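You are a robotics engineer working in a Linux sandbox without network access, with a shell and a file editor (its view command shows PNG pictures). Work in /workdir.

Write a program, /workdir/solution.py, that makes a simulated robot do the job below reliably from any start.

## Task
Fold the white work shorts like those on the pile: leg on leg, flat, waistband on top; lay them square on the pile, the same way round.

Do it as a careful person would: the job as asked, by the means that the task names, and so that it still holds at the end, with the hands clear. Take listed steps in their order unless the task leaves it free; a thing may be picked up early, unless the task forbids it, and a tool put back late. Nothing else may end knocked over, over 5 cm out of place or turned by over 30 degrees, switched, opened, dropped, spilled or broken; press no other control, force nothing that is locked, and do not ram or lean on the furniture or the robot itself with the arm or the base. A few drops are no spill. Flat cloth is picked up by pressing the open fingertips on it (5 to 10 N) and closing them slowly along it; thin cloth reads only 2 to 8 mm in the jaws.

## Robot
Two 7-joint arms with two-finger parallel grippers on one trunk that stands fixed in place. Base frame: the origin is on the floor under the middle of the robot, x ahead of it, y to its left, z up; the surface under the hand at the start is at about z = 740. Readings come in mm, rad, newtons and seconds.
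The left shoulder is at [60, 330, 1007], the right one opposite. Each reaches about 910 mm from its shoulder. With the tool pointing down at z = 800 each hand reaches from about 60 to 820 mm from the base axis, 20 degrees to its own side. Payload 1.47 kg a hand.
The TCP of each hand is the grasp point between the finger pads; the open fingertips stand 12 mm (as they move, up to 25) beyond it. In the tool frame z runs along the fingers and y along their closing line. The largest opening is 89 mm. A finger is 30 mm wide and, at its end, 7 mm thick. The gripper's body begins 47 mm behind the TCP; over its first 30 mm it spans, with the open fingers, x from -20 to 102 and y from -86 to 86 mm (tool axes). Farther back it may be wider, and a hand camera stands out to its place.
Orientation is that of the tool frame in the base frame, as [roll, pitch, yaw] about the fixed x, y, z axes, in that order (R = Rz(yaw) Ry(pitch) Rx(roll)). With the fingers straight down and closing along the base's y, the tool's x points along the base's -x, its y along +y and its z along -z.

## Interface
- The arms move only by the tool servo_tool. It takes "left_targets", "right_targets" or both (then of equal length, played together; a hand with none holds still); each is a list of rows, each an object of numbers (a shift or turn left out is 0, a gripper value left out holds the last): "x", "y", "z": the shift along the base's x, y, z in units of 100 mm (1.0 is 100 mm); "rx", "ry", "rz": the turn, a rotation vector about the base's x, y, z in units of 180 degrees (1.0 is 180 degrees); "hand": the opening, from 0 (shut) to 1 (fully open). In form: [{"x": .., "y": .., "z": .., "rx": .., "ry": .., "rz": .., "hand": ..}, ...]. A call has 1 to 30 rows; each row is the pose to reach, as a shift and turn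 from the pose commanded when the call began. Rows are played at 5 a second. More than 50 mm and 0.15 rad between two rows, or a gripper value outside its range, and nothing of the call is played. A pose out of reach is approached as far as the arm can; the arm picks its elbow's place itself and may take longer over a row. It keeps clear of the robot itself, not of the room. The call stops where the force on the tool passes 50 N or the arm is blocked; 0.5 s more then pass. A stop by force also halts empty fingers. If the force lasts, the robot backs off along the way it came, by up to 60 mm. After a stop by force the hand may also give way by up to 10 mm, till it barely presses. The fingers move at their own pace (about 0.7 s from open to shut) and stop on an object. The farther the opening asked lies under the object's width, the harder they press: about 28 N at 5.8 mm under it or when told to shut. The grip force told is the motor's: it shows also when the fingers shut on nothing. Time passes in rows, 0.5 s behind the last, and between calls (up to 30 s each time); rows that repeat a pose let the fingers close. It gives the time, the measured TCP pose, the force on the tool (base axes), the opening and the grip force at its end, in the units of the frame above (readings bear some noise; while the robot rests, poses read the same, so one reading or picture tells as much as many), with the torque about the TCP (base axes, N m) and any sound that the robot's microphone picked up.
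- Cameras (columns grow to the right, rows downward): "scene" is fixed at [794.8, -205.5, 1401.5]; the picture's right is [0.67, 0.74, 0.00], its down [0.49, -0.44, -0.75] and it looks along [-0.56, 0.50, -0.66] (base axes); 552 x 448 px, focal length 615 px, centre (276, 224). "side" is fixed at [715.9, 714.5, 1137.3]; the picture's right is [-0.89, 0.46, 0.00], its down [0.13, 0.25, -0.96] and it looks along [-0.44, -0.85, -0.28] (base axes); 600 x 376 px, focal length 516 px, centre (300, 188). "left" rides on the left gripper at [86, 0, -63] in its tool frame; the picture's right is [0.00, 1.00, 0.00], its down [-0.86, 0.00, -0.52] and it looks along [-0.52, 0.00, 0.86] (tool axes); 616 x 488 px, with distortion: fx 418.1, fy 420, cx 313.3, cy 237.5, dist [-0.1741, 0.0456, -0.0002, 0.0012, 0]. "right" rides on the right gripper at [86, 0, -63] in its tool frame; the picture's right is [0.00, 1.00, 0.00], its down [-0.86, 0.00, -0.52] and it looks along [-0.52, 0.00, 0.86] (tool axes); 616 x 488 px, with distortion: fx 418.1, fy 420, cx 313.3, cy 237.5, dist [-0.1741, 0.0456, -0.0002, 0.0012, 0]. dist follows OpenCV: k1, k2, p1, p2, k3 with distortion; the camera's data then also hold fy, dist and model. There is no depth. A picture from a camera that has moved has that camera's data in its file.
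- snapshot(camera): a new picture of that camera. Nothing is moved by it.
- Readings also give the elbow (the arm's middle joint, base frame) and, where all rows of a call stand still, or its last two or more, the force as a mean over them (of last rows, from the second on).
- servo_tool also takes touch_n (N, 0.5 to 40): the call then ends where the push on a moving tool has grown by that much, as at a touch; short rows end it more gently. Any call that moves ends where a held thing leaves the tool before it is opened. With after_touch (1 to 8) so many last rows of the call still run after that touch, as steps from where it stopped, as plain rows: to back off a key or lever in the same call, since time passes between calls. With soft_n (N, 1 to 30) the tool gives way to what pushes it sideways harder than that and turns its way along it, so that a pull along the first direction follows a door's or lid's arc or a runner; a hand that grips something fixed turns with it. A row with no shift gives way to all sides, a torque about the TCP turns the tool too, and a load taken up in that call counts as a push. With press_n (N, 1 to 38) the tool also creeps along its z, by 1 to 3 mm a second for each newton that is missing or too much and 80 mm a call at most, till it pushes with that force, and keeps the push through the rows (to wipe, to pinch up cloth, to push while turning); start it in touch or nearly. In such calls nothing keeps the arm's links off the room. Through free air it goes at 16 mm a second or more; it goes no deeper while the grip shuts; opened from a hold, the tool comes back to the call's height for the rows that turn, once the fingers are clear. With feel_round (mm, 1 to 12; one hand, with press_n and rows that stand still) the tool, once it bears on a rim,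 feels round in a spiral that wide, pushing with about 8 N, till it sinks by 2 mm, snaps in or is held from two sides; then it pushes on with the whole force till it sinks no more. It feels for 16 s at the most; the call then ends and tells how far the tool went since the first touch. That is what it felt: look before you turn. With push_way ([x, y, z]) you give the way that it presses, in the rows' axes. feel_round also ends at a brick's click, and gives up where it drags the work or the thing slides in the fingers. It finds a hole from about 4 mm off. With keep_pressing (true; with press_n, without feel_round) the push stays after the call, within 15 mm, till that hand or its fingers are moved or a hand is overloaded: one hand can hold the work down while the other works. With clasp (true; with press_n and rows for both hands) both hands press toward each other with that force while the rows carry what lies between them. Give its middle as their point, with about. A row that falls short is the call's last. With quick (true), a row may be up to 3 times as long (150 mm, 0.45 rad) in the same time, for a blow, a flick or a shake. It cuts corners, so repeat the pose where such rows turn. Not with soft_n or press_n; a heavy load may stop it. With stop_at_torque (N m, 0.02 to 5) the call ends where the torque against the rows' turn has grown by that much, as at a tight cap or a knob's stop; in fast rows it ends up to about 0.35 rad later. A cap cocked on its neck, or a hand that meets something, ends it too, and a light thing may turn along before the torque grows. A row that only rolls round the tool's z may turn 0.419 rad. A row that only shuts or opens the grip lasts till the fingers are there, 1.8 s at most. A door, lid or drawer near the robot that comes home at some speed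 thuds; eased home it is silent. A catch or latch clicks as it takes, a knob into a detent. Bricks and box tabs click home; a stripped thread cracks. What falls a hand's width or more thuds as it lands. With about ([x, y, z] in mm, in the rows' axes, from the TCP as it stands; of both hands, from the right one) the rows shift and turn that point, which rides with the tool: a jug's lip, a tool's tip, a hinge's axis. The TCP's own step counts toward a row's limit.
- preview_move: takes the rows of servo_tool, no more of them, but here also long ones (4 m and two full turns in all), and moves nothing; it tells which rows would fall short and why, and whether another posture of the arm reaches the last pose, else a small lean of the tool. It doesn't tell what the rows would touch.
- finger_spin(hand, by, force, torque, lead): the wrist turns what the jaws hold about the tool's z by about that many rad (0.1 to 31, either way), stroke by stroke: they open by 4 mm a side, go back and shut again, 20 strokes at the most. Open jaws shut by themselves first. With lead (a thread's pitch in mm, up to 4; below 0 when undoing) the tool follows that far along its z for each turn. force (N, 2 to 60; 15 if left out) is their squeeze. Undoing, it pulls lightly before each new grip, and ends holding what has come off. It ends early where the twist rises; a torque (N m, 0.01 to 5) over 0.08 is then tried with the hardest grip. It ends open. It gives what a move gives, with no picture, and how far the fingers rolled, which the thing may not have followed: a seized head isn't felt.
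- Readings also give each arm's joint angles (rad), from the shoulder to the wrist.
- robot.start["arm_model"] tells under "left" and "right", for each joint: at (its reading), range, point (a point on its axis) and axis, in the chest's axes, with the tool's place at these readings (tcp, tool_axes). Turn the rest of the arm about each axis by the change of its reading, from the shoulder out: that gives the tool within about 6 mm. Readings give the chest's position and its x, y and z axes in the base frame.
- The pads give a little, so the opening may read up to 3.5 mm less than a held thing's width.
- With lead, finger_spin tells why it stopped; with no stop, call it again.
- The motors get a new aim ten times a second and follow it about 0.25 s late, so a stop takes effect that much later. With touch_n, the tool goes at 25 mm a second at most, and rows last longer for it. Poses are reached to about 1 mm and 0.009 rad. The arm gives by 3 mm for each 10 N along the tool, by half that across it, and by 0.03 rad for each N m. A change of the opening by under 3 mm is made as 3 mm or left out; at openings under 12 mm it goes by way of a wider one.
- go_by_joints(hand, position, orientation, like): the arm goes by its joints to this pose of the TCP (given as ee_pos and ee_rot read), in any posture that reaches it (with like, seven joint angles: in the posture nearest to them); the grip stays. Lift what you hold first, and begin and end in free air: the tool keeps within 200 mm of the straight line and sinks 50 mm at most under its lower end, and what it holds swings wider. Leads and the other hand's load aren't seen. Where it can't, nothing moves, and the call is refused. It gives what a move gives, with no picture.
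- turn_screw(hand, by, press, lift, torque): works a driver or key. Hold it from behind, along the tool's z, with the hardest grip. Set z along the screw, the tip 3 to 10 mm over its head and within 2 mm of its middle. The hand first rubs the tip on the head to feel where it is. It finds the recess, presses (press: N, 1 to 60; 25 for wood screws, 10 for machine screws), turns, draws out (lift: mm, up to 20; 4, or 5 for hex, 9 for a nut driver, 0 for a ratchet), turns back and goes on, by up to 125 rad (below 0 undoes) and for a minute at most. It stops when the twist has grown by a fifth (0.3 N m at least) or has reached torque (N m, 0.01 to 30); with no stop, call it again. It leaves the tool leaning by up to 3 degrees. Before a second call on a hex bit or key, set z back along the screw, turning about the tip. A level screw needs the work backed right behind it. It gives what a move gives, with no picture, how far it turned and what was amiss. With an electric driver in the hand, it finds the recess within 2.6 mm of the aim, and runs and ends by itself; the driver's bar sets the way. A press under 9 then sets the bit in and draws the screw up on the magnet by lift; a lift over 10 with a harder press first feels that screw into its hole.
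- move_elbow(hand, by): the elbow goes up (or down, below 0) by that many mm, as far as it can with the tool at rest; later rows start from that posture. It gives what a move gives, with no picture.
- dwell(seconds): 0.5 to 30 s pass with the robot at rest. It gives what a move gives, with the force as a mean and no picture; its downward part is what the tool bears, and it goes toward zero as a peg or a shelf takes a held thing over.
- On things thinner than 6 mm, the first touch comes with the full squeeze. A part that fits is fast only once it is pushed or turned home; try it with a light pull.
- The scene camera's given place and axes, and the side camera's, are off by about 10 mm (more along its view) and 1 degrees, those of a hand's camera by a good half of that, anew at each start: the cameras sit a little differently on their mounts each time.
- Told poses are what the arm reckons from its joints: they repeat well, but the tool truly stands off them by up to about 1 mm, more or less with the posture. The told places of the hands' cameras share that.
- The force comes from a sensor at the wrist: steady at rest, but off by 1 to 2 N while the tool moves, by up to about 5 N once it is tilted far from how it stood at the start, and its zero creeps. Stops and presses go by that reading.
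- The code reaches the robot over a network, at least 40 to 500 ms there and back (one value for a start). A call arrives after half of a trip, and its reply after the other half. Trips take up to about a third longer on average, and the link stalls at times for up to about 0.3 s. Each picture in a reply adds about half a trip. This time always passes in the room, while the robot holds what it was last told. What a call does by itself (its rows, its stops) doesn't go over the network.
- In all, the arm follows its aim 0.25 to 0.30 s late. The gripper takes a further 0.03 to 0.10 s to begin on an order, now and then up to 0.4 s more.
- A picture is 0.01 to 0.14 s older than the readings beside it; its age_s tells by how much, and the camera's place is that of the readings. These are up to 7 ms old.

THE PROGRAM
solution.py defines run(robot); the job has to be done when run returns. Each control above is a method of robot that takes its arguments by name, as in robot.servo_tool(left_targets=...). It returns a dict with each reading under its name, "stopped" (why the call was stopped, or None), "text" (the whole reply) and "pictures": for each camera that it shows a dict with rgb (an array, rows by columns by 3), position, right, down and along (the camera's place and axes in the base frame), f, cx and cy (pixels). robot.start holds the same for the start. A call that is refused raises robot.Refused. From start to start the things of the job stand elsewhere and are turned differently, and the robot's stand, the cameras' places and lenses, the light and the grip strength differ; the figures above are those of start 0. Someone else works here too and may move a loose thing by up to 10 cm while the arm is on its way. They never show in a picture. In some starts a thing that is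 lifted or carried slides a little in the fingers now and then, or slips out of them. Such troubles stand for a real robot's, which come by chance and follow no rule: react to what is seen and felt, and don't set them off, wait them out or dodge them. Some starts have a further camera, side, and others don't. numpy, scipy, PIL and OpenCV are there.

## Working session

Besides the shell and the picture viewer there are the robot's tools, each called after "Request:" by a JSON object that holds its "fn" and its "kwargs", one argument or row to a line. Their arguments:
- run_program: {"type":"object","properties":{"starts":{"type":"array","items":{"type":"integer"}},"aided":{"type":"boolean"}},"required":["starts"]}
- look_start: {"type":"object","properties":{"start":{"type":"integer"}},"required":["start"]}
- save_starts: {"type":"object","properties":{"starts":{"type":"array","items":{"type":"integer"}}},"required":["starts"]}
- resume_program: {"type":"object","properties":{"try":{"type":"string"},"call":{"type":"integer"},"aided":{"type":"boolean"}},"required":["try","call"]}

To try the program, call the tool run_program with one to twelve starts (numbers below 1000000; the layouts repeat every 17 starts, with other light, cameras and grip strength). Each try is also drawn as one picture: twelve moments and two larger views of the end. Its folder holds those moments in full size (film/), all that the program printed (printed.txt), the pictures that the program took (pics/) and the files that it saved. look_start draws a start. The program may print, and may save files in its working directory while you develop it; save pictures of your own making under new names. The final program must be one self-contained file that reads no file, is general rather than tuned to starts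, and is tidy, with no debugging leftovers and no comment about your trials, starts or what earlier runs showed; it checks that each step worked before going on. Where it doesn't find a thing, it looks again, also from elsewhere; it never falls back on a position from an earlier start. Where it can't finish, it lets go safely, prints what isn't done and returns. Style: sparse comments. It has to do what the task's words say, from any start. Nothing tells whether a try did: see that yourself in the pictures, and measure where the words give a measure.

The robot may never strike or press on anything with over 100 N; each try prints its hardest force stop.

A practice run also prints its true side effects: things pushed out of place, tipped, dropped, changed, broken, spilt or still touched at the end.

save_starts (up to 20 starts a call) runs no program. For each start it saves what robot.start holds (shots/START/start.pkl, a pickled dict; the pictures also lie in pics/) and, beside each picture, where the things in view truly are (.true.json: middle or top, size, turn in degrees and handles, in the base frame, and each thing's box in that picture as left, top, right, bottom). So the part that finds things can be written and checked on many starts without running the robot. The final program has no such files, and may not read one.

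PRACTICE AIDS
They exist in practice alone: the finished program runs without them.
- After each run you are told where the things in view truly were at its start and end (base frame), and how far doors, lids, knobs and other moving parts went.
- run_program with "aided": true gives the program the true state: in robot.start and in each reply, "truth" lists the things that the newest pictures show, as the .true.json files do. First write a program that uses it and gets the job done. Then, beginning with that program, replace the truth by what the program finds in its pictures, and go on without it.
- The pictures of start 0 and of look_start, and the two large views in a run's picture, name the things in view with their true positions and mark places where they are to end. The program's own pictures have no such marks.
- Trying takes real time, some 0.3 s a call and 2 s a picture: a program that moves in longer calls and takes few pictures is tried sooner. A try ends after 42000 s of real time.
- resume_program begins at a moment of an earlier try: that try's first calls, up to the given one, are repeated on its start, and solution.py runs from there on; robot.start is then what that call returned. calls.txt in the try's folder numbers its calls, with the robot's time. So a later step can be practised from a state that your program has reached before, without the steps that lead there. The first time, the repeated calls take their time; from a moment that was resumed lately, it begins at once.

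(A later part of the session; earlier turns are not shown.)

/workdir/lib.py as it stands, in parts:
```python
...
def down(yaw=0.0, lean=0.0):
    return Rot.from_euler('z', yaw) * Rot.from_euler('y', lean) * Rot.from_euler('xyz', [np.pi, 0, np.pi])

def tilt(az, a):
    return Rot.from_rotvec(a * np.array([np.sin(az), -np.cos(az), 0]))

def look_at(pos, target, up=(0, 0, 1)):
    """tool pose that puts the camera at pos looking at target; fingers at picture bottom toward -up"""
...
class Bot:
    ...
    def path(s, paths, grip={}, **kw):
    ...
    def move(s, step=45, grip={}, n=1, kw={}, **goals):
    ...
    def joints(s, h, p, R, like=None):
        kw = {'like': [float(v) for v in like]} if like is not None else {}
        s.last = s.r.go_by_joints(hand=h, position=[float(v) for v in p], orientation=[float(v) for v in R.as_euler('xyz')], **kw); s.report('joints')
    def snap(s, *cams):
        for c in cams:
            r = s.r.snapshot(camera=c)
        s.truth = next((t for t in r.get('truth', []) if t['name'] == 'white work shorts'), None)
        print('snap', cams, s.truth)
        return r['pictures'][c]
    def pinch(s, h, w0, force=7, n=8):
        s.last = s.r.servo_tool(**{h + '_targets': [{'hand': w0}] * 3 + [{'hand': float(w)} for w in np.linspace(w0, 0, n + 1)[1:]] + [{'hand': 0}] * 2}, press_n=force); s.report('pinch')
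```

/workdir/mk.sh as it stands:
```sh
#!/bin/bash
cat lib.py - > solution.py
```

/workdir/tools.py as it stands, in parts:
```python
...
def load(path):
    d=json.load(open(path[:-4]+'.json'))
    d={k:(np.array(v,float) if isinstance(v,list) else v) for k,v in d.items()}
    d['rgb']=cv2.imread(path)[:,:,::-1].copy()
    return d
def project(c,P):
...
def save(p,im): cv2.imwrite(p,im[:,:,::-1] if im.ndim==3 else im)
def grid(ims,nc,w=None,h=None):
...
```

```bash
cd /workdir; which gcc g++ cc clang tcc rustc go as ld; pip list 2>/dev/null | head -50; head -30 runs/003_start0/printed.txt | cut -c1-250; python3 tools.py 003 3 600
```

```text
 t 1.8 real 4 stop None 
   left [479.7, 145.1, 899.6] [3.138, -0.002, 3.142] F[-0.2, 0.1, 0.2] w88.9 g0.1 q[1.677, 1.443, -1.871, 2.073, 1.307, 1.768, 2.698] 
   right [399.9, -300.5, 1000.1] [3.14, 0.0, -3.141] F[0.0, 0.1, 0.0] w88.9 g0.0 q[0.36, -0.475, -0.234, 2.384, -0.11, 1.223, -2.953]
 t 6.9 real 81 stop stopped in row 12 (left hand): the force on the tool changed by as much as was asked; the commanded pose now lies on the row's line, as far along as the tool got 
   left [480.4, 145.9, 797.6] [3.138, 0.0, 3.142] F[-0.8, 0.6, 2.1] w88.9 g0.4 q[1.71, 1.545, -1.658, 2.157, 1.497, 1.627, 2.691] 
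   right [399.9, -300.3, 1000.1] [3.141, 0.0, -3.141] F[-0.2, 0.0, 0.1] w88.9 g0.0 q[0.36, -0.473, -0.232, 2.382, -0.112, 1.223, -2.95]
   ! stopped in row 12 (left hand): the force on the tool changed by as much as was asked; the commanded pose now lies on the row's line, as far along as the tool got
snap ('scene',) {'name': 'white work shorts', 'centre': [480.0, 147.0, 764.0], 'corners': [[350.0, 151.0, 743.0], [392.0, 43.0, 744.0], [582.0, 52.0, 750.0], [551.0, 253.0, 742.0]], 'top_z': 820.0, 'own_corners': [[438.0, 168.0, 741.0], [410.0, 53.0,
pinch t 11.6 real 212 stop None 
   left [481.5, 144.7, 801.0] [-3.14, 0.011, 3.138] F[0.2, 0.2, 8.2] w17.1 g26.8 q[1.717, 1.534, -1.66, 2.164, 1.496, 1.614, 2.688] 
   right [399.9, -300.3, 1000.1] [3.141, 0.0, -3.141] F[0.0, 0.1, -0.1] w88.9 g0.1 q[0.361, -0.473, -0.232, 2.382, -0.112, 1.223, -2.95]
 t 13.6 real 271 stop None 
   left [478.6, 145.7, 996.0] [-3.14, -0.014, -3.138] F[-0.2, 0.2, -1.9] w14.4 g24.7 q[1.621, 1.285, -2.014, 1.902, 1.134, 1.885, 2.731] 
   right [400.0, -300.3, 1000.1] [3.141, 0.0, -3.141] F[-0.2, 0.1, 0.1] w88.9 g0.1 q[0.361, -0.473, -0.232, 2.382, -0.112, 1.223, -2.95]
snap ('scene', 'side') {'name': 'white work shorts', 'centre': [485.0, 153.0, 886.0], 'corners': [[364.0, 154.0, 751.0], [364.0, 75.0, 789.0], [583.0, 104.0, 875.0], [548.0, 253.0, 741.0]], 'top_z': 1016.0, 'own_corners': [[439.0, 168.0, 741.0], [435
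 t 16.8 real 358 stop None 
   left [480.5, 99.6, 1349.9] [-2.601, 0.763, -2.916] F[-1.4, 1.6, -0.7] w14.1 g23.1 q[1.766, 1.066, -2.553, 1.696, 1.456, 1.684, 2.927] 
   right [400.1, -300.3, 1000.0] [3.141, 0.0, -3.141] F[0.0, 0.0, 0.2] w88.9 g0.1 q[0.361, -0.473, -0.232, 2.382, -0.112, 1.223, -2.95]
snap ('scene', 'side') {'name': 'white work shorts', 'centre': [528.0, 86.0, 1248.0], 'corners': [[441.0, 103.0, 1285.0], [441.0, 31.0, 1258.0], [605.0, 29.0, 1310.0], [621.0, 137.0, 1214.0]], 'top_z': 1391.0, 'own_corners': [[495.0, 114.0, 949.0], [
[ 413.98592345 -312.58797841 1090.59982572] [ 1.77635684e-15 -1.22324651e+00 -1.72945159e+00]
joints t 19.4 real 417 stop None 
   left [480.6, 99.6, 1349.4] [-2.601, 0.763, -2.918] F[-1.0, 1.4, -0.9] w14.1 g23.9 q[1.766, 1.068, -2.552, 1.696, 1.456, 1.684, 2.927] 
   right [414.1, -313.4, 1090.5] [0.014, -1.226, -1.742] F[-0.3, 1.4, -1.4] w88.9 g0.1 q[-1.023, 0.117, 0.333, 2.395, 1.328, 2.133, -2.475]
snap ('right',) {'name': 'white work shorts', 'centre': [528.0, 87.0, 1248.0], 'corners': [[441.0, 103.0, 1285.0], [441.0, 30.0, 1258.0], [605.0, 28.0, 1311.0], [624.0, 135.0, 1215.0]], 'top_z': 1391.0, 'own_corners': [[489.0, 120.0, 948.0], [543.0, 
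runs/003_start0 10which: no gcc in (/usr/local/sbin:/usr/local/bin:/usr/sbin:/usr/bin:/sbin:/bin)
which: no g++ in (/usr/local/sbin:/usr/local/bin:/usr/sbin:/usr/bin:/sbin:/bin)
which: no cc in (/usr/local/sbin:/usr/local/bin:/usr/sbin:/usr/bin:/sbin:/bin)
which: no clang in (/usr/local/sbin:/usr/local/bin:/usr/sbin:/usr/bin:/sbin:/bin)
which: no tcc in (/usr/local/sbin:/usr/local/bin:/usr/sbin:/usr/bin:/sbin:/bin)
which: no rustc in (/usr/local/sbin:/usr/local/bin:/usr/sbin:/usr/bin:/sbin:/bin)
which: no go in (/usr/local/sbin:/usr/local/bin:/usr/sbin:/usr/bin:/sbin:/bin)
which: no as in (/usr/local/sbin:/usr/local/bin:/usr/sbin:/usr/bin:/sbin:/bin)
which: no ld in (/usr/local/sbin:/usr/local/bin:/usr/sbin:/usr/bin:/sbin:/bin)
```

View /workdir/pics/v.png

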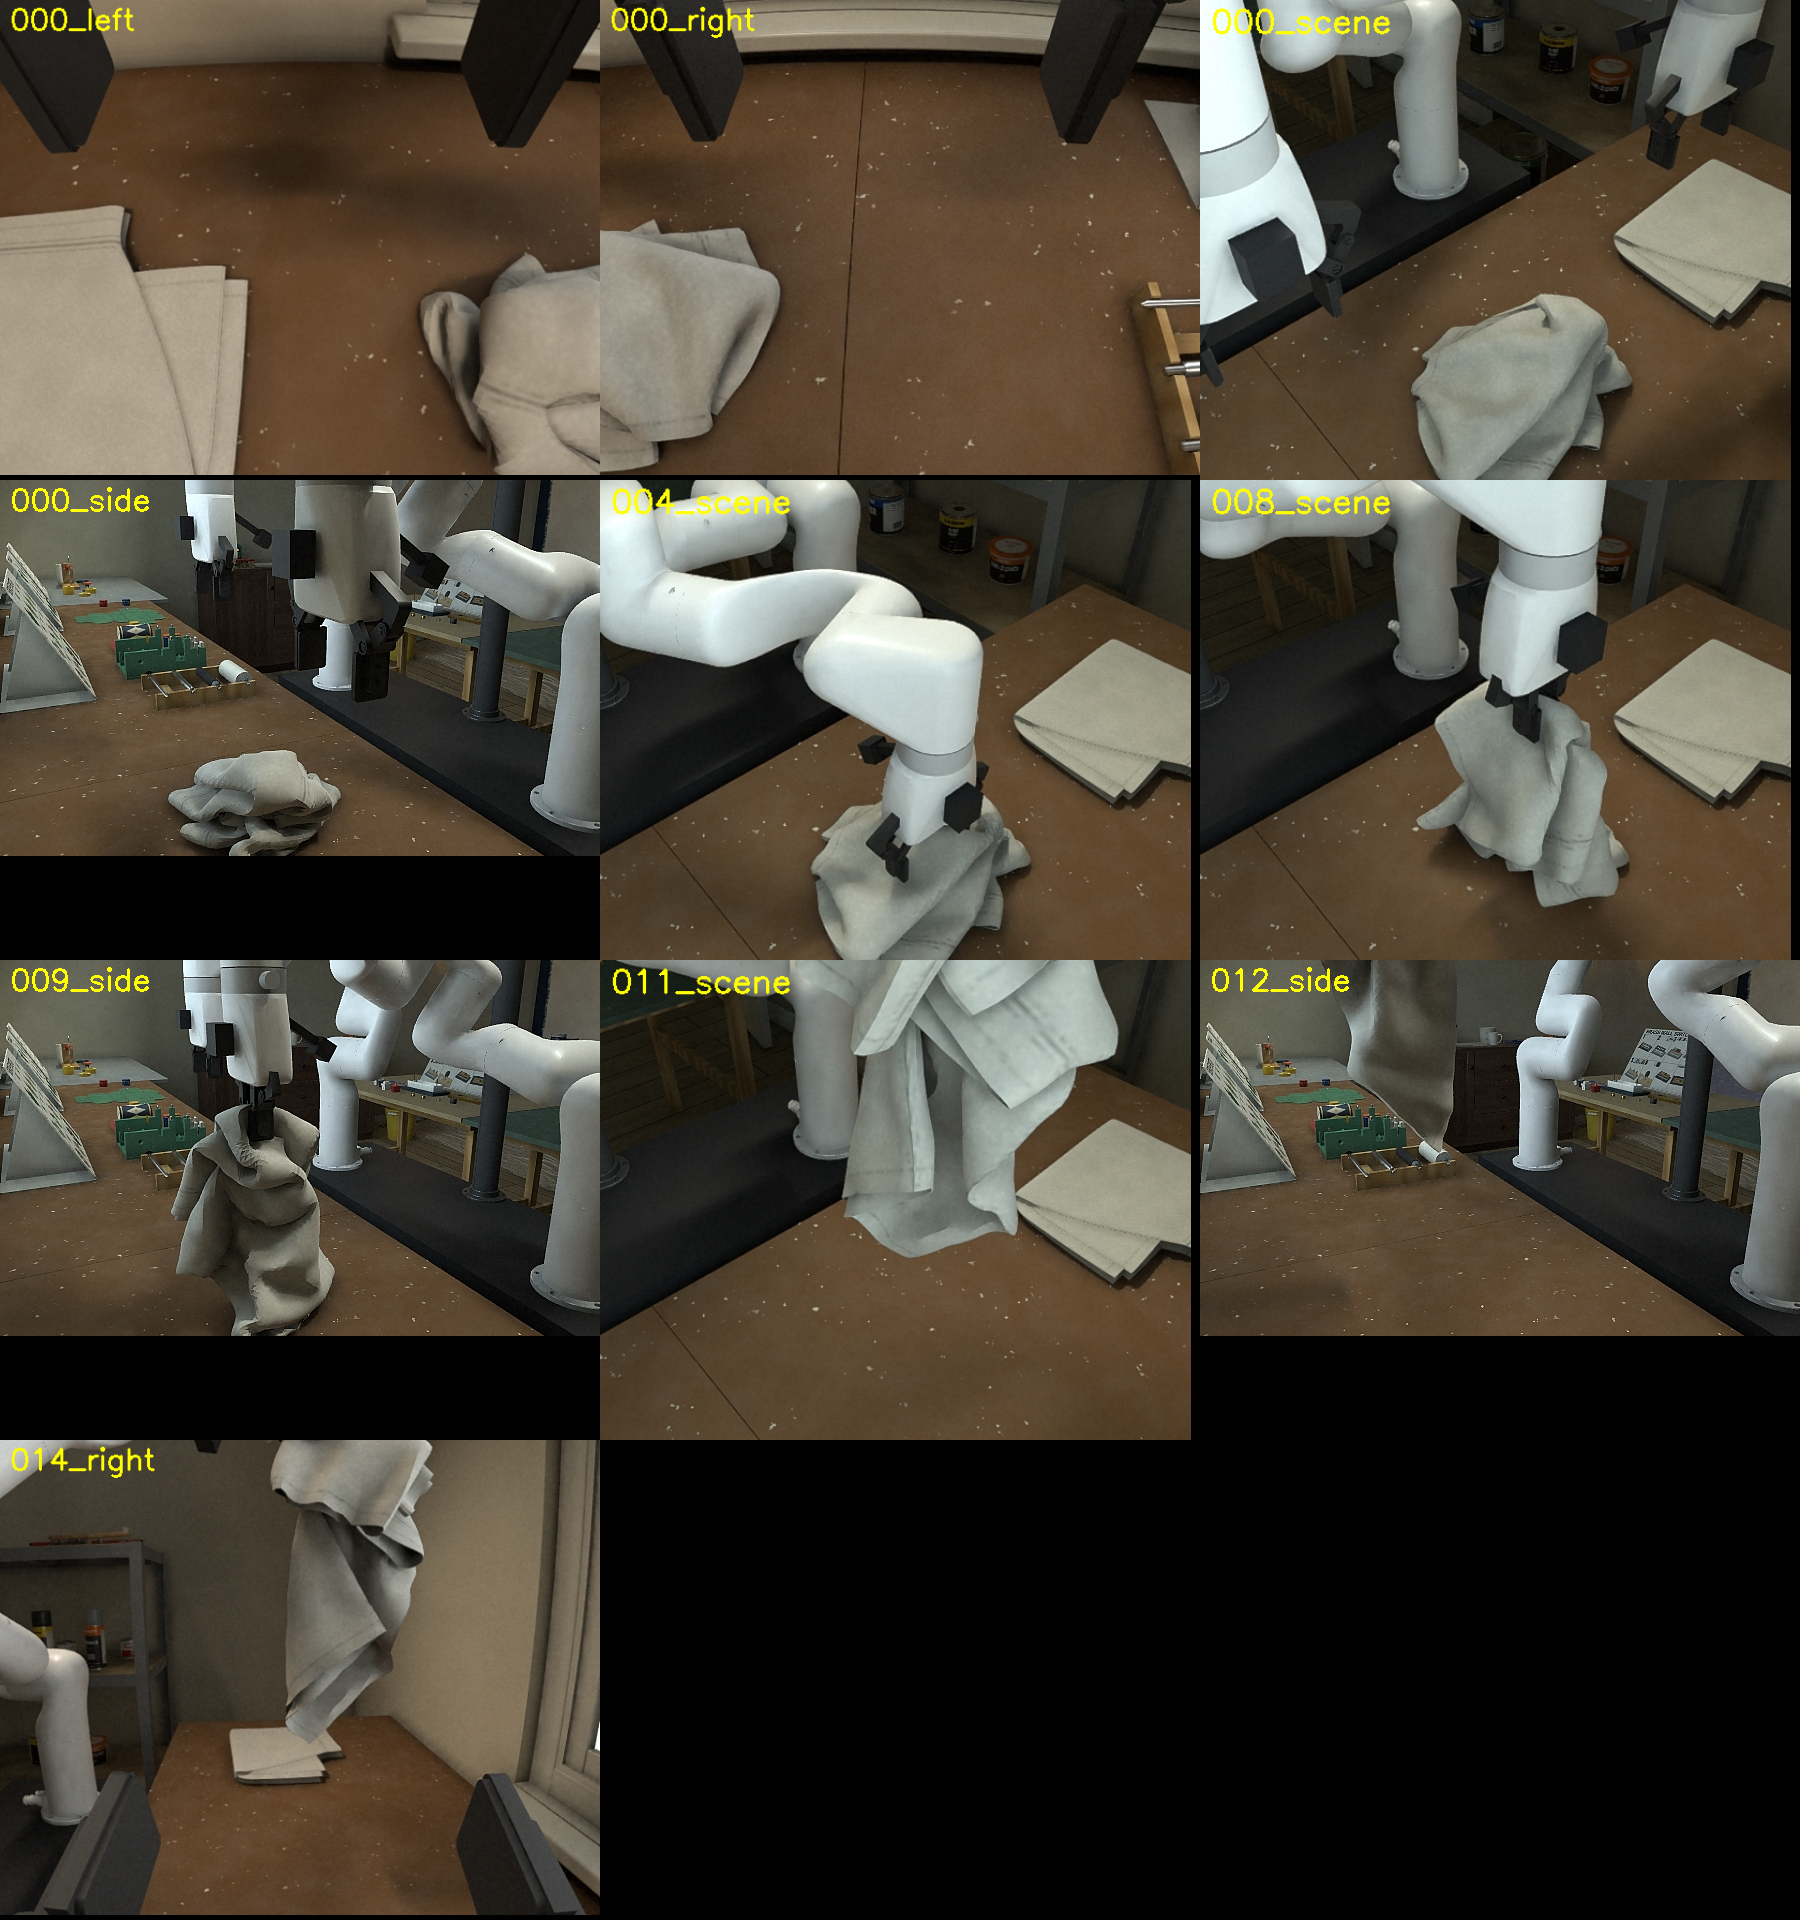

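```bash
cd /workdir; python3 -c "
from tools import *
T=[[438.0, 168.0, 741.0], [410.0, 54.0, 741.0], [511.0, 9.0, 745.0], [578.0, 145.0, 743.0],[480.0, 65.0, 741.0]]
ims=[]
for f in ['runs/002_start0/pics/006_right.png','runs/003_start0/pics/000_right.png','runs/003_start0/pics/000_left.png','shots/0/pics/000_side.png']:
    c=load(f); uv=project(c,T); m=project(c,[[481,145,770]])[0]
    s=2.2 if 'side' not in f else 4
    M=np.array([[s,0,400-s*m[0]],[0,s,350-s*m[1]]])
    if 'left' in f: M[0,2]-=200
    if '000_right' in f: M[0,2]+=200
    im=cv2.warpAffine(c['rgb'],M,(800,700),flags=cv2.INTER_CUBIC)
    im=np.clip(im*1.5,0,255).astype(np.uint8)
    for i,p in enumerate(uv):
        q=(M@np.r_[p,1]).astype(int); cv2.circle(im,tuple(map(int,q)),4,(255,0,0),-1); cv2.putText(im,['h0','h1','w2','w3','n'][i],(int(q[0])+6,int(q[1])),0,.6,(255,255,0),1)
    ims.append(im)
save('pics/v.png',grid(ims,2))"; python3 -c "import numba" ; python3 -c "import mujoco"; python3 --version; ls $(python3 -c "import numpy,os;print(os.path.dirname(os.path.dirname(numpy.__file__)))")
```

```text
Python 3.13.15
OpenGL
PIL
__pycache__
absl
absl_py-2.2.2.dist-info
etils
etils-1.12.0.dist-info
fsspec
fsspec-2024.12.0.dist-info
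glfw
glfw-2.10.0.dist-info
importlib_resources
importlib_resources-6.4.4.dist-info
mujoco
mujoco-3.10.0.dist-info
mujoco.libs
numpy
numpy-2.3.5.dist-info
numpy.libs
pillow-12.3.0.dist-info
pillow.libs
pyopengl-3.1.10.dist-info
scipy
scipy-1.16.1.dist-info
scipy.libs
typing_extensions-4.15.0.dist-info
typing_extensions.py
zipp
zipp-3.21.0.dist-infoTraceback (most recent call last):
  File "<string>", line 1, in <module>
    import numba
ModuleNotFoundError: No module named 'numba'
```

View /workdir/pics/v.png

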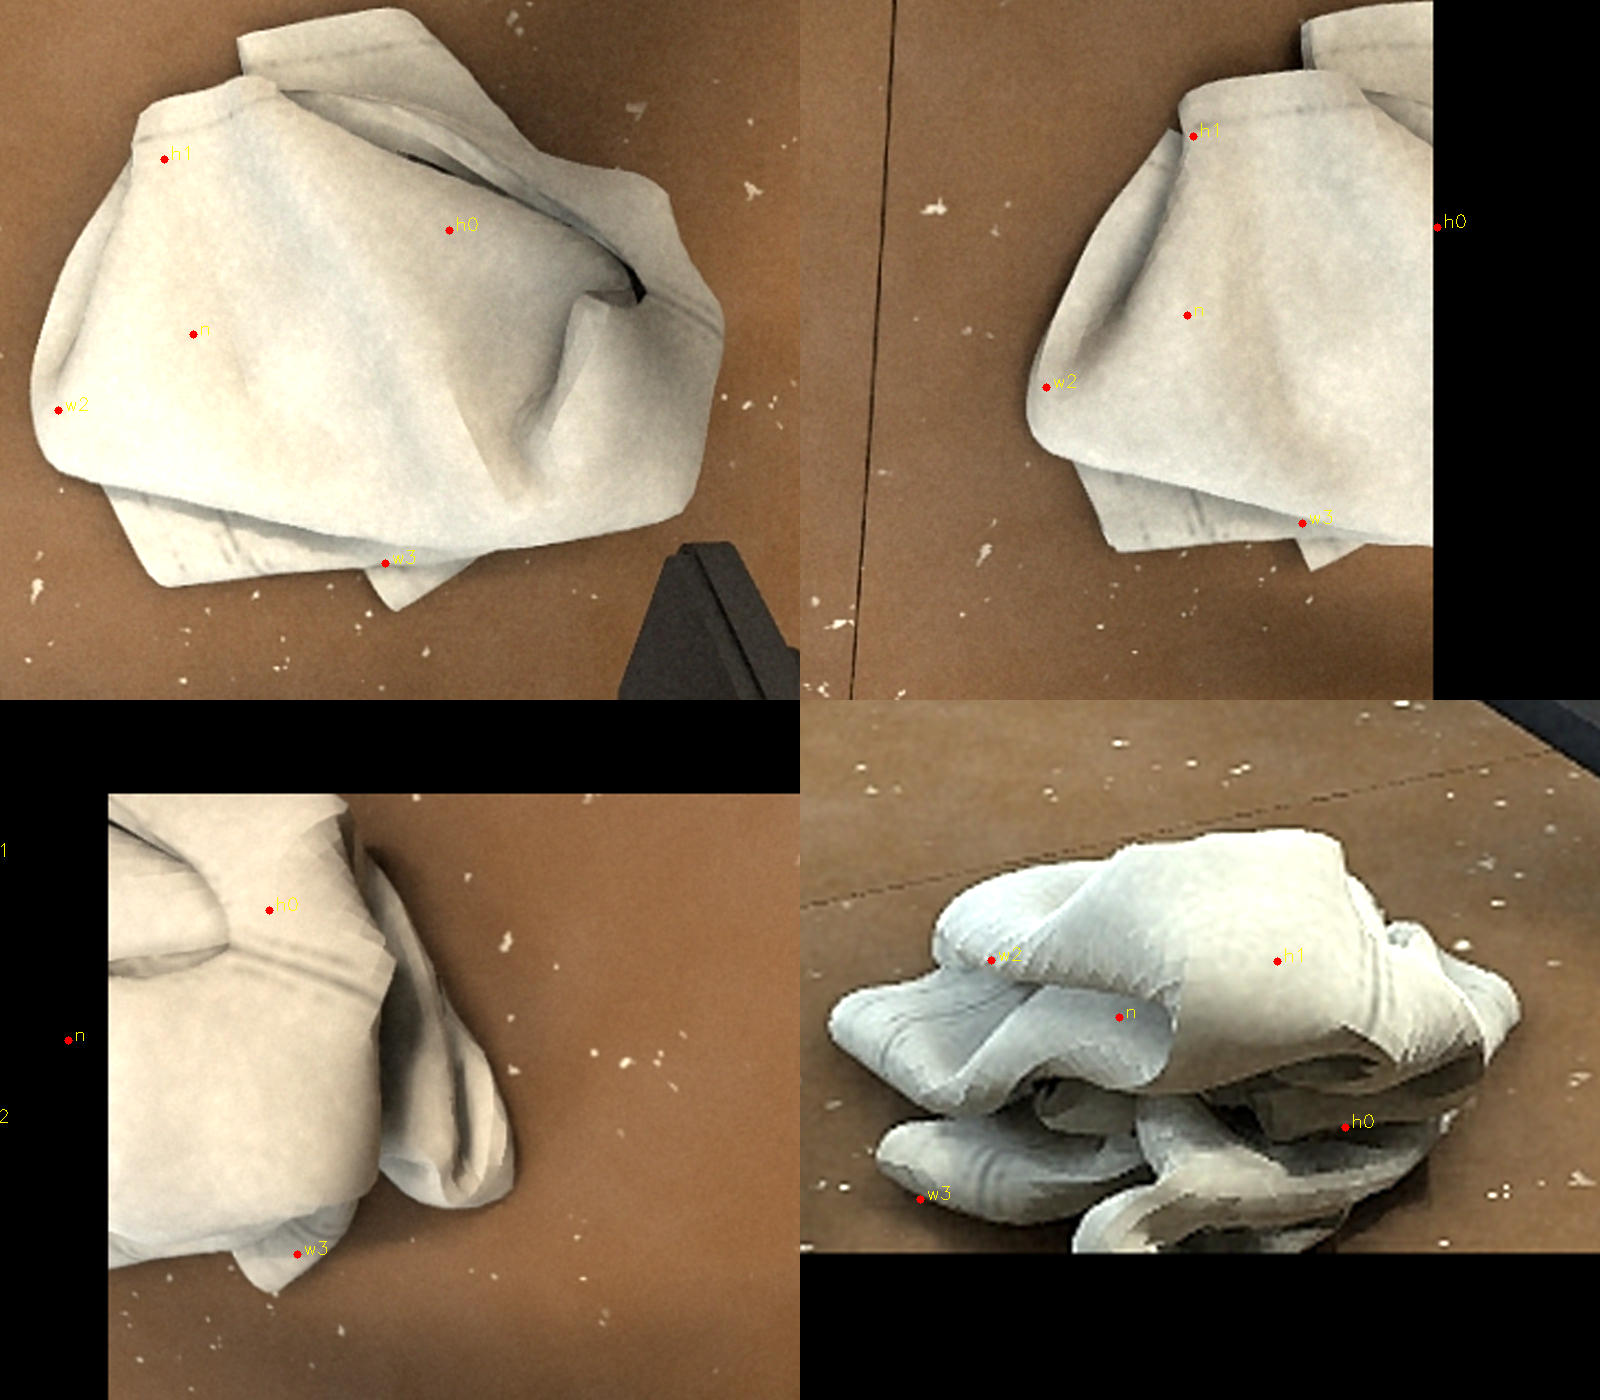

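```bash
cd /workdir; cat >> lib.py <<'E'
    def pinch_at(s, h, xy, yaw, w0=0.6, zhi=880, zgo=775, force=7):
        s.move(**{h: ([*xy, zhi], down(yaw))}, grip={h: w0})
        s.move(**{h: ([*xy, zgo], down(yaw))})
        s.move(**{h: ([*xy, 750], down(yaw))}, step=8, kw=dict(touch_n=4))
        s.pinch(h, w0, force, n=4)

def unit(v): return np.array(v, float) / np.linalg.norm(v)
def shorts(r): return next(t for t in r['truth'] if t['name'] == 'white work shorts')
def fold_yaw(a, lo=-np.pi + .2): return (a - lo) % np.pi + lo
E
./mk.sh <<'E'
def run(robot):
    b = Bot(robot)
    T = shorts(robot.start); C = np.array(T['own_corners']); c = np.array(T['centre'])
    key = round(robot.start['left_ee_pos'][0])
    def side_views():
        p, R = look_at(np.array([420, -560, 1200.]), [480, 60, 1200])
        b.joints('right', p, R); b.snap('right')
    def lay():
        b.move(left=([470, -100, 1400], tilt(-0.8, 1.0) * b.R0))
        b.move(left=([470, 130, 1100], tilt(-0.3, 0.4) * b.R0), right=([400, -400, 1150], None))
        b.move(left=([470, 400, 850], tilt(-1.57, -0.5) * b.R0))
        p, R = look_at(np.array([500, -30, 1250.]), [480, 80, 740], up=(-1, 0, 0))
        b.joints('right', p, R); b.snap('right', 'scene')
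    if key == 494:   # waist corner
        d = unit((C[3] - c)[:2]); yaw = fold_yaw(np.arctan2(d[1], d[0]) - np.pi / 2)
        b.move(right=([400, -300, 1000], down()))
        b.pinch_at('left', C[3][:2] + d * 5, yaw, .6, zgo=800)
    elif key == 423:  # top layer of the heap
        yaw = 0
        xy = (C[1][:2] * .8 + c[:2] * .2)
        b.move(right=([400, -350, 1000], down()))
        b.pinch_at('left', xy, yaw, .6, zgo=810, force=4)
    else:
        K = np.array(T['corners']); d = unit((K[3] - c)[:2]); yaw = fold_yaw(np.arctan2(d[1], d[0]) - np.pi / 2)
        b.move(right=([400, -350, 1000], down()))
        b.pinch_at('left', K[3][:2] - d * 12, yaw, .6, zgo=800)
    b.snap('left')
    b.R0 = down(yaw)
    b.move(left=(b.p('left') + [0, 0, 150], None))
    b.move(left=([480, 60, 1520], tilt(-0.55, 1.2) * b.R0))
    side_views()
    lay()
E
```

```text
(no output)
```

Request:
{"fn": "run_program", "kwargs": {
  "starts": [0,5,14],
  "aided": true
}}

```text
start 0: the program crashed; ended at 21 s after 9 calls; force stops 0; side effects: shorts is still touched; picture: runs/004_start0/film.png
truly, at the start (base frame, mm): white work shorts middle [481.0, 145.0, 773.0], its own corners (two of the hem, then the upper outer ends) [[438.0, 168.0, 741.0], [410.0, 54.0, 741.0], [511.0, 9.0, 745.0], [578.0, 145.0, 743.0]], the middle of its top edge [480.0, 65.0, 741.0], 19% lying open; folded white work shorts middle [506.0, 550.0, 764.0], turned -86.0 degrees; folded white work shorts middle [499.0, 550.0, 748.0], turned -88.0 degrees; guide rod middle [430.0, -420.0, 772.0], turned -90.0 degrees; press roller middle [370.0, -420.0, 772.0], turned -90.0 degrees; roller rest middle [395.0, -420.0, 758.0], turned -90.0 degrees; ribbed paste roller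 middle [300.0, -420.0, 772.0], turned -90.0 degrees; roll spindle middle [490.0, -427.0, 772.0], turned -90.0 degrees
truly, at the end (base frame, mm): white work shorts middle [503.0, 45.0, 1184.0], its own corners (two of the hem, then the upper outer ends) [[586.0, 60.0, 1054.0], [481.0, -25.0, 861.0], [470.0, -56.0, 1174.0], [507.0, 46.0, 1498.0]], the middle of its top edge [511.0, -23.0, 1313.0], 12% lying open; press roller middle [370.0, -420.0, 772.0], turned -90.0 degrees; guide rod middle [430.0, -420.0, 772.0], turned -90.0 degrees; roller rest middle [395.0, -420.0, 758.0], turned -90.0 degrees; ribbed paste roller middle [300.0, -420.0, 772.0], turned -90.0 degrees; roll spindle middle [490.0, -427.0, 772.0], turned -90.0 degrees; paster frame middle [425.0, -670.0, 791.0], turned -90.0 degrees
, -3.141] F[0.2, 0.1, -0.1] w88.9 g0.1 q[0.361, -0.473, -0.232, 2.382, -0.112, 1.225, -2.95]
   ! stopped in row 6 (left hand): the force on the tool changed by as much as was asked; the commanded pose now lies on the row's line, as far along as the tool got
pinch t 16.2 real 326 stop None 
   left [582.6, 144.8, 768.7] [3.142, 0.0, 1.569] F[-1.9, 0.4, 6.8] w3.0 g8.9 q[1.358, 1.3, -1.389, 1.789, 1.34, 1.34, 1.19] 
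   right [399.7, -299.9, 1000.5] [-3.142, 0.0, -3.141] F[-0.1, 0.0, -0.3] w88.9 g0.1 q[0.361, -0.473, -0.232, 2.382, -0.112, 1.225, -2.95]
snap ('left',) {'name': 'white work shorts', 'centre': [491.0, 145.0, 770.0], 'corners': [[351.0, 152.0, 743.0], [407.0, 35.0, 749.0], [591.0, 47.0, 752.0], [552.0, 254.0, 741.0]], 'top_z': 852.0, 'own_corners': [[439.0, 168.0, 741.0], [423.0, 46.0, 741.0], [528.0, 9.0, 746.0], [584.0, 145.0, 741.0]], 'lies_open': 0.19, 'neck': [490.0, 63.0, 741.0]}
 t 17.7 real 357 stop None 
   left [582.9, 145.7, 914.6] [3.14, 0.0, 1.569] F[-0.2, -0.3, -0.9] w3.0 g9.6 q[1.377, 1.129, -1.609, 1.689, 1.127, 1.553, 1.251] 
   right [399.9, -299.8, 1000.4] [-3.142, 0.0, -3.141] F[-0.1, 0.0, -0.4] w88.9 g0.0 q[0.361, -0.473, -0.232, 2.382, -0.112, 1.225, -2.95]
 t 21.2 real 411 stop None 
   left [480.3, 59.2, 1520.5] [2.012, 0.51, 1.25] F[-2.3, 1.6, -0.8] w3.0 g9.3 q[1.817, 0.707, -2.443, 1.196, 1.389, 1.4, 1.63] 
   right [399.9, -299.9, 1000.4] [-3.142, 0.0, -3.141] F[-0.1, 0.1, 0.1] w88.9 g0.2 q[0.361, -0.475, -0.232, 2.382, -0.112, 1.225, -2.95]
Traceback (most recent call last):
  File "solution.py", line 110, in run
    side_views()
    ~~~~~~~~~~^^
  File "solution.py", line 86, in side_views
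    b.joints('right', p, R); b.snap('right')
    ~~~~~~~~^^^^^^^^^^^^^^^
  File "solution.py", line 62, in joints
    s.last = s.r.go_by_joints(hand=h, position=[float(v) for v in p], orientation=[float(v) for v in R.as_euler('xyz')], **kw); s.report('joints')
             ~~~~~~~~~~~~~~~~^^^^^^^^^^^^^^^^^^^^^^^^^^^^^^^^^^^^^^^^^^^^^^^^^^^^^^^^^^^^^^^^^^^^^^^^^^^^^^^^^^^^^^^^^^^^^^^^^
Refused: it found no way there; nothing moved

start 5: the program crashed; ended at 17 s after 9 calls; force stops 0; side effects: shorts is still touched; picture: runs/004_start5/film.png
truly, at the start (base frame, mm): white work shorts middle [510.0, 4.0, 773.0], its own corners (two of the hem, then the upper outer ends) [[464.0, 20.0, 741.0], [453.0, -97.0, 741.0], [559.0, -126.0, 745.0], [606.0, 17.0, 743.0]], the middle of its top edge [520.0, -75.0, 741.0], 19% lying open; folded white work shorts middle [464.0, 398.0, 764.0], turned -92.0 degrees; folded white work shorts middle [456.0, 399.0, 748.0], turned -94.0 degrees
truly, at the end (base frame, mm): white work shorts middle [519.0, 56.0, 1273.0], its own corners (two of the hem, then the upper outer ends) [[486.0, 0.0, 977.0], [524.0, 30.0, 1487.0], [438.0, 5.0, 1320.0], [602.0, 73.0, 1042.0]], the middle of its top edge [547.0, -15.0, 1195.0], 10% lying open; press roller middle [420.0, -570.0, 772.0], turned -90.0 degrees; ribbed paste roller middle [350.0, -570.0, 772.0], turned -90.0 degrees; guide rod middle [480.0, -570.0, 772.0], turned -90.0 degrees; roller rest middle [445.0, -570.0, 758.0], turned -90.0 degrees; roll spindle middle [540.0, -577.0, 772.0], turned -90.0 degrees
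, 0.3, -0.2] w88.9 g0.0 q[1.134, -0.855, -0.888, 2.342, -0.632, 1.456, -2.604]
   ! stopped in row 7 (left hand): the force on the tool changed by as much as was asked; the commanded pose now lies on the row's line, as far along as the tool got
pinch t 10.8 real 196 stop None 
   left [464.6, -76.6, 775.0] [3.138, 0.007, -3.141] F[0.3, 0.3, 4.5] w7.3 g23.2 q[0.843, 0.595, -0.059, 1.801, 0.04, 0.744, -2.377] 
   right [399.5, -350.1, 999.7] [3.142, 0.0, -3.14] F[0.2, 0.1, 0.0] w88.9 g0.1 q[1.134, -0.855, -0.888, 2.342, -0.632, 1.456, -2.604]
snap ('left',) {'name': 'white work shorts', 'centre': [507.0, -1.0, 770.0], 'corners': [[381.0, -9.0, 743.0], [453.0, -115.0, 742.0], [622.0, -82.0, 751.0], [565.0, 121.0, 742.0]], 'top_z': 855.0, 'own_corners': [[464.0, 20.0, 741.0], [455.0, -100.0, 741.0], [561.0, -130.0, 743.0], [606.0, 17.0, 743.0]], 'lies_open': 0.18, 'neck': [523.0, -78.0, 742.0]}
 t 12.9 real 254 stop None 
   left [464.0, -75.9, 923.1] [3.138, 0.002, 3.14] F[0.3, 0.3, -0.9] w6.3 g21.3 q[0.817, 0.379, -0.031, 1.674, 0.009, 1.089, -2.36] 
   right [399.7, -350.1, 999.6] [3.142, 0.0, -3.14] F[0.2, 0.2, -0.2] w88.9 g0.0 q[1.134, -0.855, -0.888, 2.342, -0.632, 1.456, -2.604]
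 t 16.5 real 334 stop None 
   left [480.3, 59.3, 1519.8] [-2.211, 0.913, -2.658] F[0.1, 0.4, -3.1] w6.3 g21.2 q[0.81, -0.243, -0.164, 1.299, -0.133, 0.888, -2.505] 
   right [399.7, -350.1, 999.6] [3.142, 0.0, -3.14] F[0.1, 0.3, -0.1] w88.9 g0.1 q[1.134, -0.855, -0.888, 2.342, -0.632, 1.454, -2.602]
Traceback (most recent call last):
  File "solution.py", line 110, in run
    side_views()
    ~~~~~~~~~~^^
  File "solution.py", line 86, in side_views
    b.joints('right', p, R); b.snap('right')
    ~~~~~~~~^^^^^^^^^^^^^^^
  File "solution.py", line 62, in joints
    s.last = s.r.go_by_joints(hand=h, position=[float(v) for v in p], orientation=[float(v) for v in R.as_euler('xyz')], **kw); s.report('joints')
             ~~~~~~~~~~~~~~~~^^^^^^^^^^^^^^^^^^^^^^^^^^^^^^^^^^^^^^^^^^^^^^^^^^^^^^^^^^^^^^^^^^^^^^^^^^^^^^^^^^^^^^^^^^^^^^^^^
Refused: it found no way there; nothing moved

start 14: the program crashed; ended at 17 s after 9 calls; force stops 0; side effects: shorts is still touched; picture: runs/004_start14/film.png
truly, at the start (base frame, mm): white work shorts middle [505.0, -5.0, 773.0], its own corners (two of the hem, then the upper outer ends) [[466.0, 23.0, 741.0], [422.0, -86.0, 741.0], [516.0, -144.0, 745.0], [601.0, -19.0, 743.0]], the middle of its top edge [493.0, -84.0, 741.0], 19% lying open
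truly, at the end (base frame, mm): white work shorts middle [503.0, 64.0, 1201.0], its own corners (two of the hem, then the upper outer ends) [[574.0, 24.0, 1384.0], [474.0, 90.0, 902.0], [483.0, 29.0, 963.0], [465.0, -5.0, 1228.0]], the middle of its top edge [584.0, 30.0, 1118.0], 10% lying open; press roller middle [420.0, -570.0, 772.0], turned -90.0 degrees; ribbed paste roller middle [350.0, -570.0, 772.0], turned -90.0 degrees; guide rod middle [480.0, -570.0, 772.0], turned -90.0 degrees; roller rest middle [445.0, -570.0, 758.0], turned -90.0 degrees; roll spindle middle [540.0, -577.0, 772.0], turned -90.0 degrees
2] w88.7 g0.0 q[1.122, -0.845, -0.881, 2.344, -0.623, 1.445, -2.611]
   ! stopped in row 5 (left hand): the force on the tool changed by as much as was asked; the commanded pose now lies on the row's line, as far along as the tool got
pinch t 11.5 real 225 stop None 
   left [582.1, 81.8, 773.4] [-3.14, 0.005, 2.428] F[0.1, -1.2, 6.8] w6.5 g16.5 q[-0.218, 0.801, 0.789, 1.742, -0.703, 0.901, -2.979] 
   right [399.6, -349.4, 1000.3] [3.141, 0.002, -3.141] F[0.3, -0.1, 0.2] w88.7 g0.0 q[1.122, -0.845, -0.881, 2.344, -0.623, 1.445, -2.611]
snap ('left',) {'name': 'white work shorts', 'centre': [515.0, 7.0, 766.0], 'corners': [[374.0, 21.0, 752.0], [525.0, -145.0, 751.0], [617.0, -13.0, 755.0], [519.0, 120.0, 780.0]], 'top_z': 825.0, 'own_corners': [[471.0, 31.0, 741.0], [424.0, -87.0, 742.0], [518.0, -139.0, 746.0], [605.0, -15.0, 743.0]], 'lies_open': 0.19, 'neck': [494.0, -77.0, 742.0]}
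 t 13.5 real 286 stop None 
   left [581.3, 84.0, 919.8] [3.136, 0.002, 2.428] F[0.1, 0.0, -1.3] w4.1 g28.5 q[-0.347, 0.623, 1.016, 1.637, -0.567, 1.201, -3.058] 
   right [399.8, -349.4, 1000.2] [3.141, 0.002, -3.141] F[0.1, 0.1, 0.4] w88.7 g0.0 q[1.122, -0.845, -0.881, 2.344, -0.623, 1.445, -2.611]
 t 17.1 real 361 stop None 
   left [480.4, 60.2, 1519.7] [2.758, 1.164, 2.171] F[1.1, 0.2, -3.5] w4.1 g27.8 q[-1.204, 0.449, 2.377, 1.25, -0.846, 1.08, -2.896] 
   right [399.7, -349.4, 1000.1] [3.141, 0.002, -3.141] F[0.0, -0.3, 0.1] w88.7 g0.0 q[1.122, -0.845, -0.881, 2.344, -0.623, 1.445, -2.611]
Traceback (most recent call last):
  File "solution.py", line 110, in run
    side_views()
    ~~~~~~~~~~^^
  File "solution.py", line 86, in side_views
    b.joints('right', p, R); b.snap('right')
    ~~~~~~~~^^^^^^^^^^^^^^^
  File "solution.py", line 62, in joints
    s.last = s.r.go_by_joints(hand=h, position=[float(v) for v in p], orientation=[float(v) for v in R.as_euler('xyz')], **kw); s.report('joints')
             ~~~~~~~~~~~~~~~~^^^^^^^^^^^^^^^^^^^^^^^^^^^^^^^^^^^^^^^^^^^^^^^^^^^^^^^^^^^^^^^^^^^^^^^^^^^^^^^^^^^^^^^^^^^^^^^^^
Refused: it found no way there; nothing moved
```

```bash
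cd /workdir; ls runs
```

```text
002_start0
003_start0
004_start0
004_start14
004_start5
```

```bash
cd /workdir; cut -c1-200 runs/004_start0/printed.txt | grep -v "^   right" | head -16; python3 -c "
from tools import *
ims=[]
for s in (0,5,14):
    r=f'runs/004_start{s}'
    ims.append(load(sorted(glob.glob(r+'/pics/*left.png'))[-1])['rgb'])
    fs=sorted(glob.glob(r+'/film/*.png'))
    for k in (6,8,11): ims.append(cv2.imread(fs[k])[:,:,::-1])
save('pics/v.png',grid(ims,4,450,365))"
```

```text
 t 1.6 real 3 stop None 
   left [493.8, 360.5, 1014.6] [3.141, 0.0, 3.14] F[0.1, -0.5, 0.0] w88.9 g0.1 q[1.251, 1.171, -2.032, 1.962, 1.012, 1.805, 2.269] 
 t 4.9 real 10 stop None 
   left [583.3, 144.9, 880.0] [-3.14, 0.002, 1.569] F[-0.4, 0.0, -0.3] w52.8 g0.0 q[1.377, 1.192, -1.578, 1.726, 1.197, 1.522, 1.229] 
 t 5.9 real 21 stop None 
   left [583.0, 144.8, 799.9] [-3.141, -0.003, 1.571] F[-0.2, 0.0, 0.1] w52.8 g0.0 q[1.374, 1.285, -1.456, 1.782, 1.309, 1.401, 1.201] 
 t 8.2 real 88 stop stopped in row 6 (left hand): the force on the tool changed by as much as was asked; the commanded pose now lies on the row's line, as far along as the tool got 
   left [583.8, 145.1, 770.3] [-3.141, -0.003, 1.571] F[0.1, 0.0, 2.8] w53.2 g0.2 q[1.356, 1.307, -1.396, 1.782, 1.34, 1.349, 1.194] 
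   ! stopped in row 6 (left hand): the force on the tool changed by as much as was asked; the commanded pose now lies on the row's line, as far along as the tool got
pinch t 16.2 real 326 stop None 
   left [582.6, 144.8, 768.7] [3.142, 0.0, 1.569] F[-1.9, 0.4, 6.8] w3.0 g8.9 q[1.358, 1.3, -1.389, 1.789, 1.34, 1.34, 1.19] 
snap ('left',) {'name': 'white work shorts', 'centre': [491.0, 145.0, 770.0], 'corners': [[351.0, 152.0, 743.0], [407.0, 35.0, 749.0], [591.0, 47.0, 752.0], [552.0, 254.0, 741.0]], 'top_z': 852.0, 'ow
 t 17.7 real 357 stop None 
   left [582.9, 145.7, 914.6] [3.14, 0.0, 1.569] F[-0.2, -0.3, -0.9] w3.0 g9.6 q[1.377, 1.129, -1.609, 1.689, 1.127, 1.553, 1.251] 
 t 21.2 real 411 stop None 
   left [480.3, 59.2, 1520.5] [2.012, 0.51, 1.25] F[-2.3, 1.6, -0.8] w3.0 g9.3 q[1.817, 0.707, -2.443, 1.196, 1.389, 1.4, 1.63] 
```

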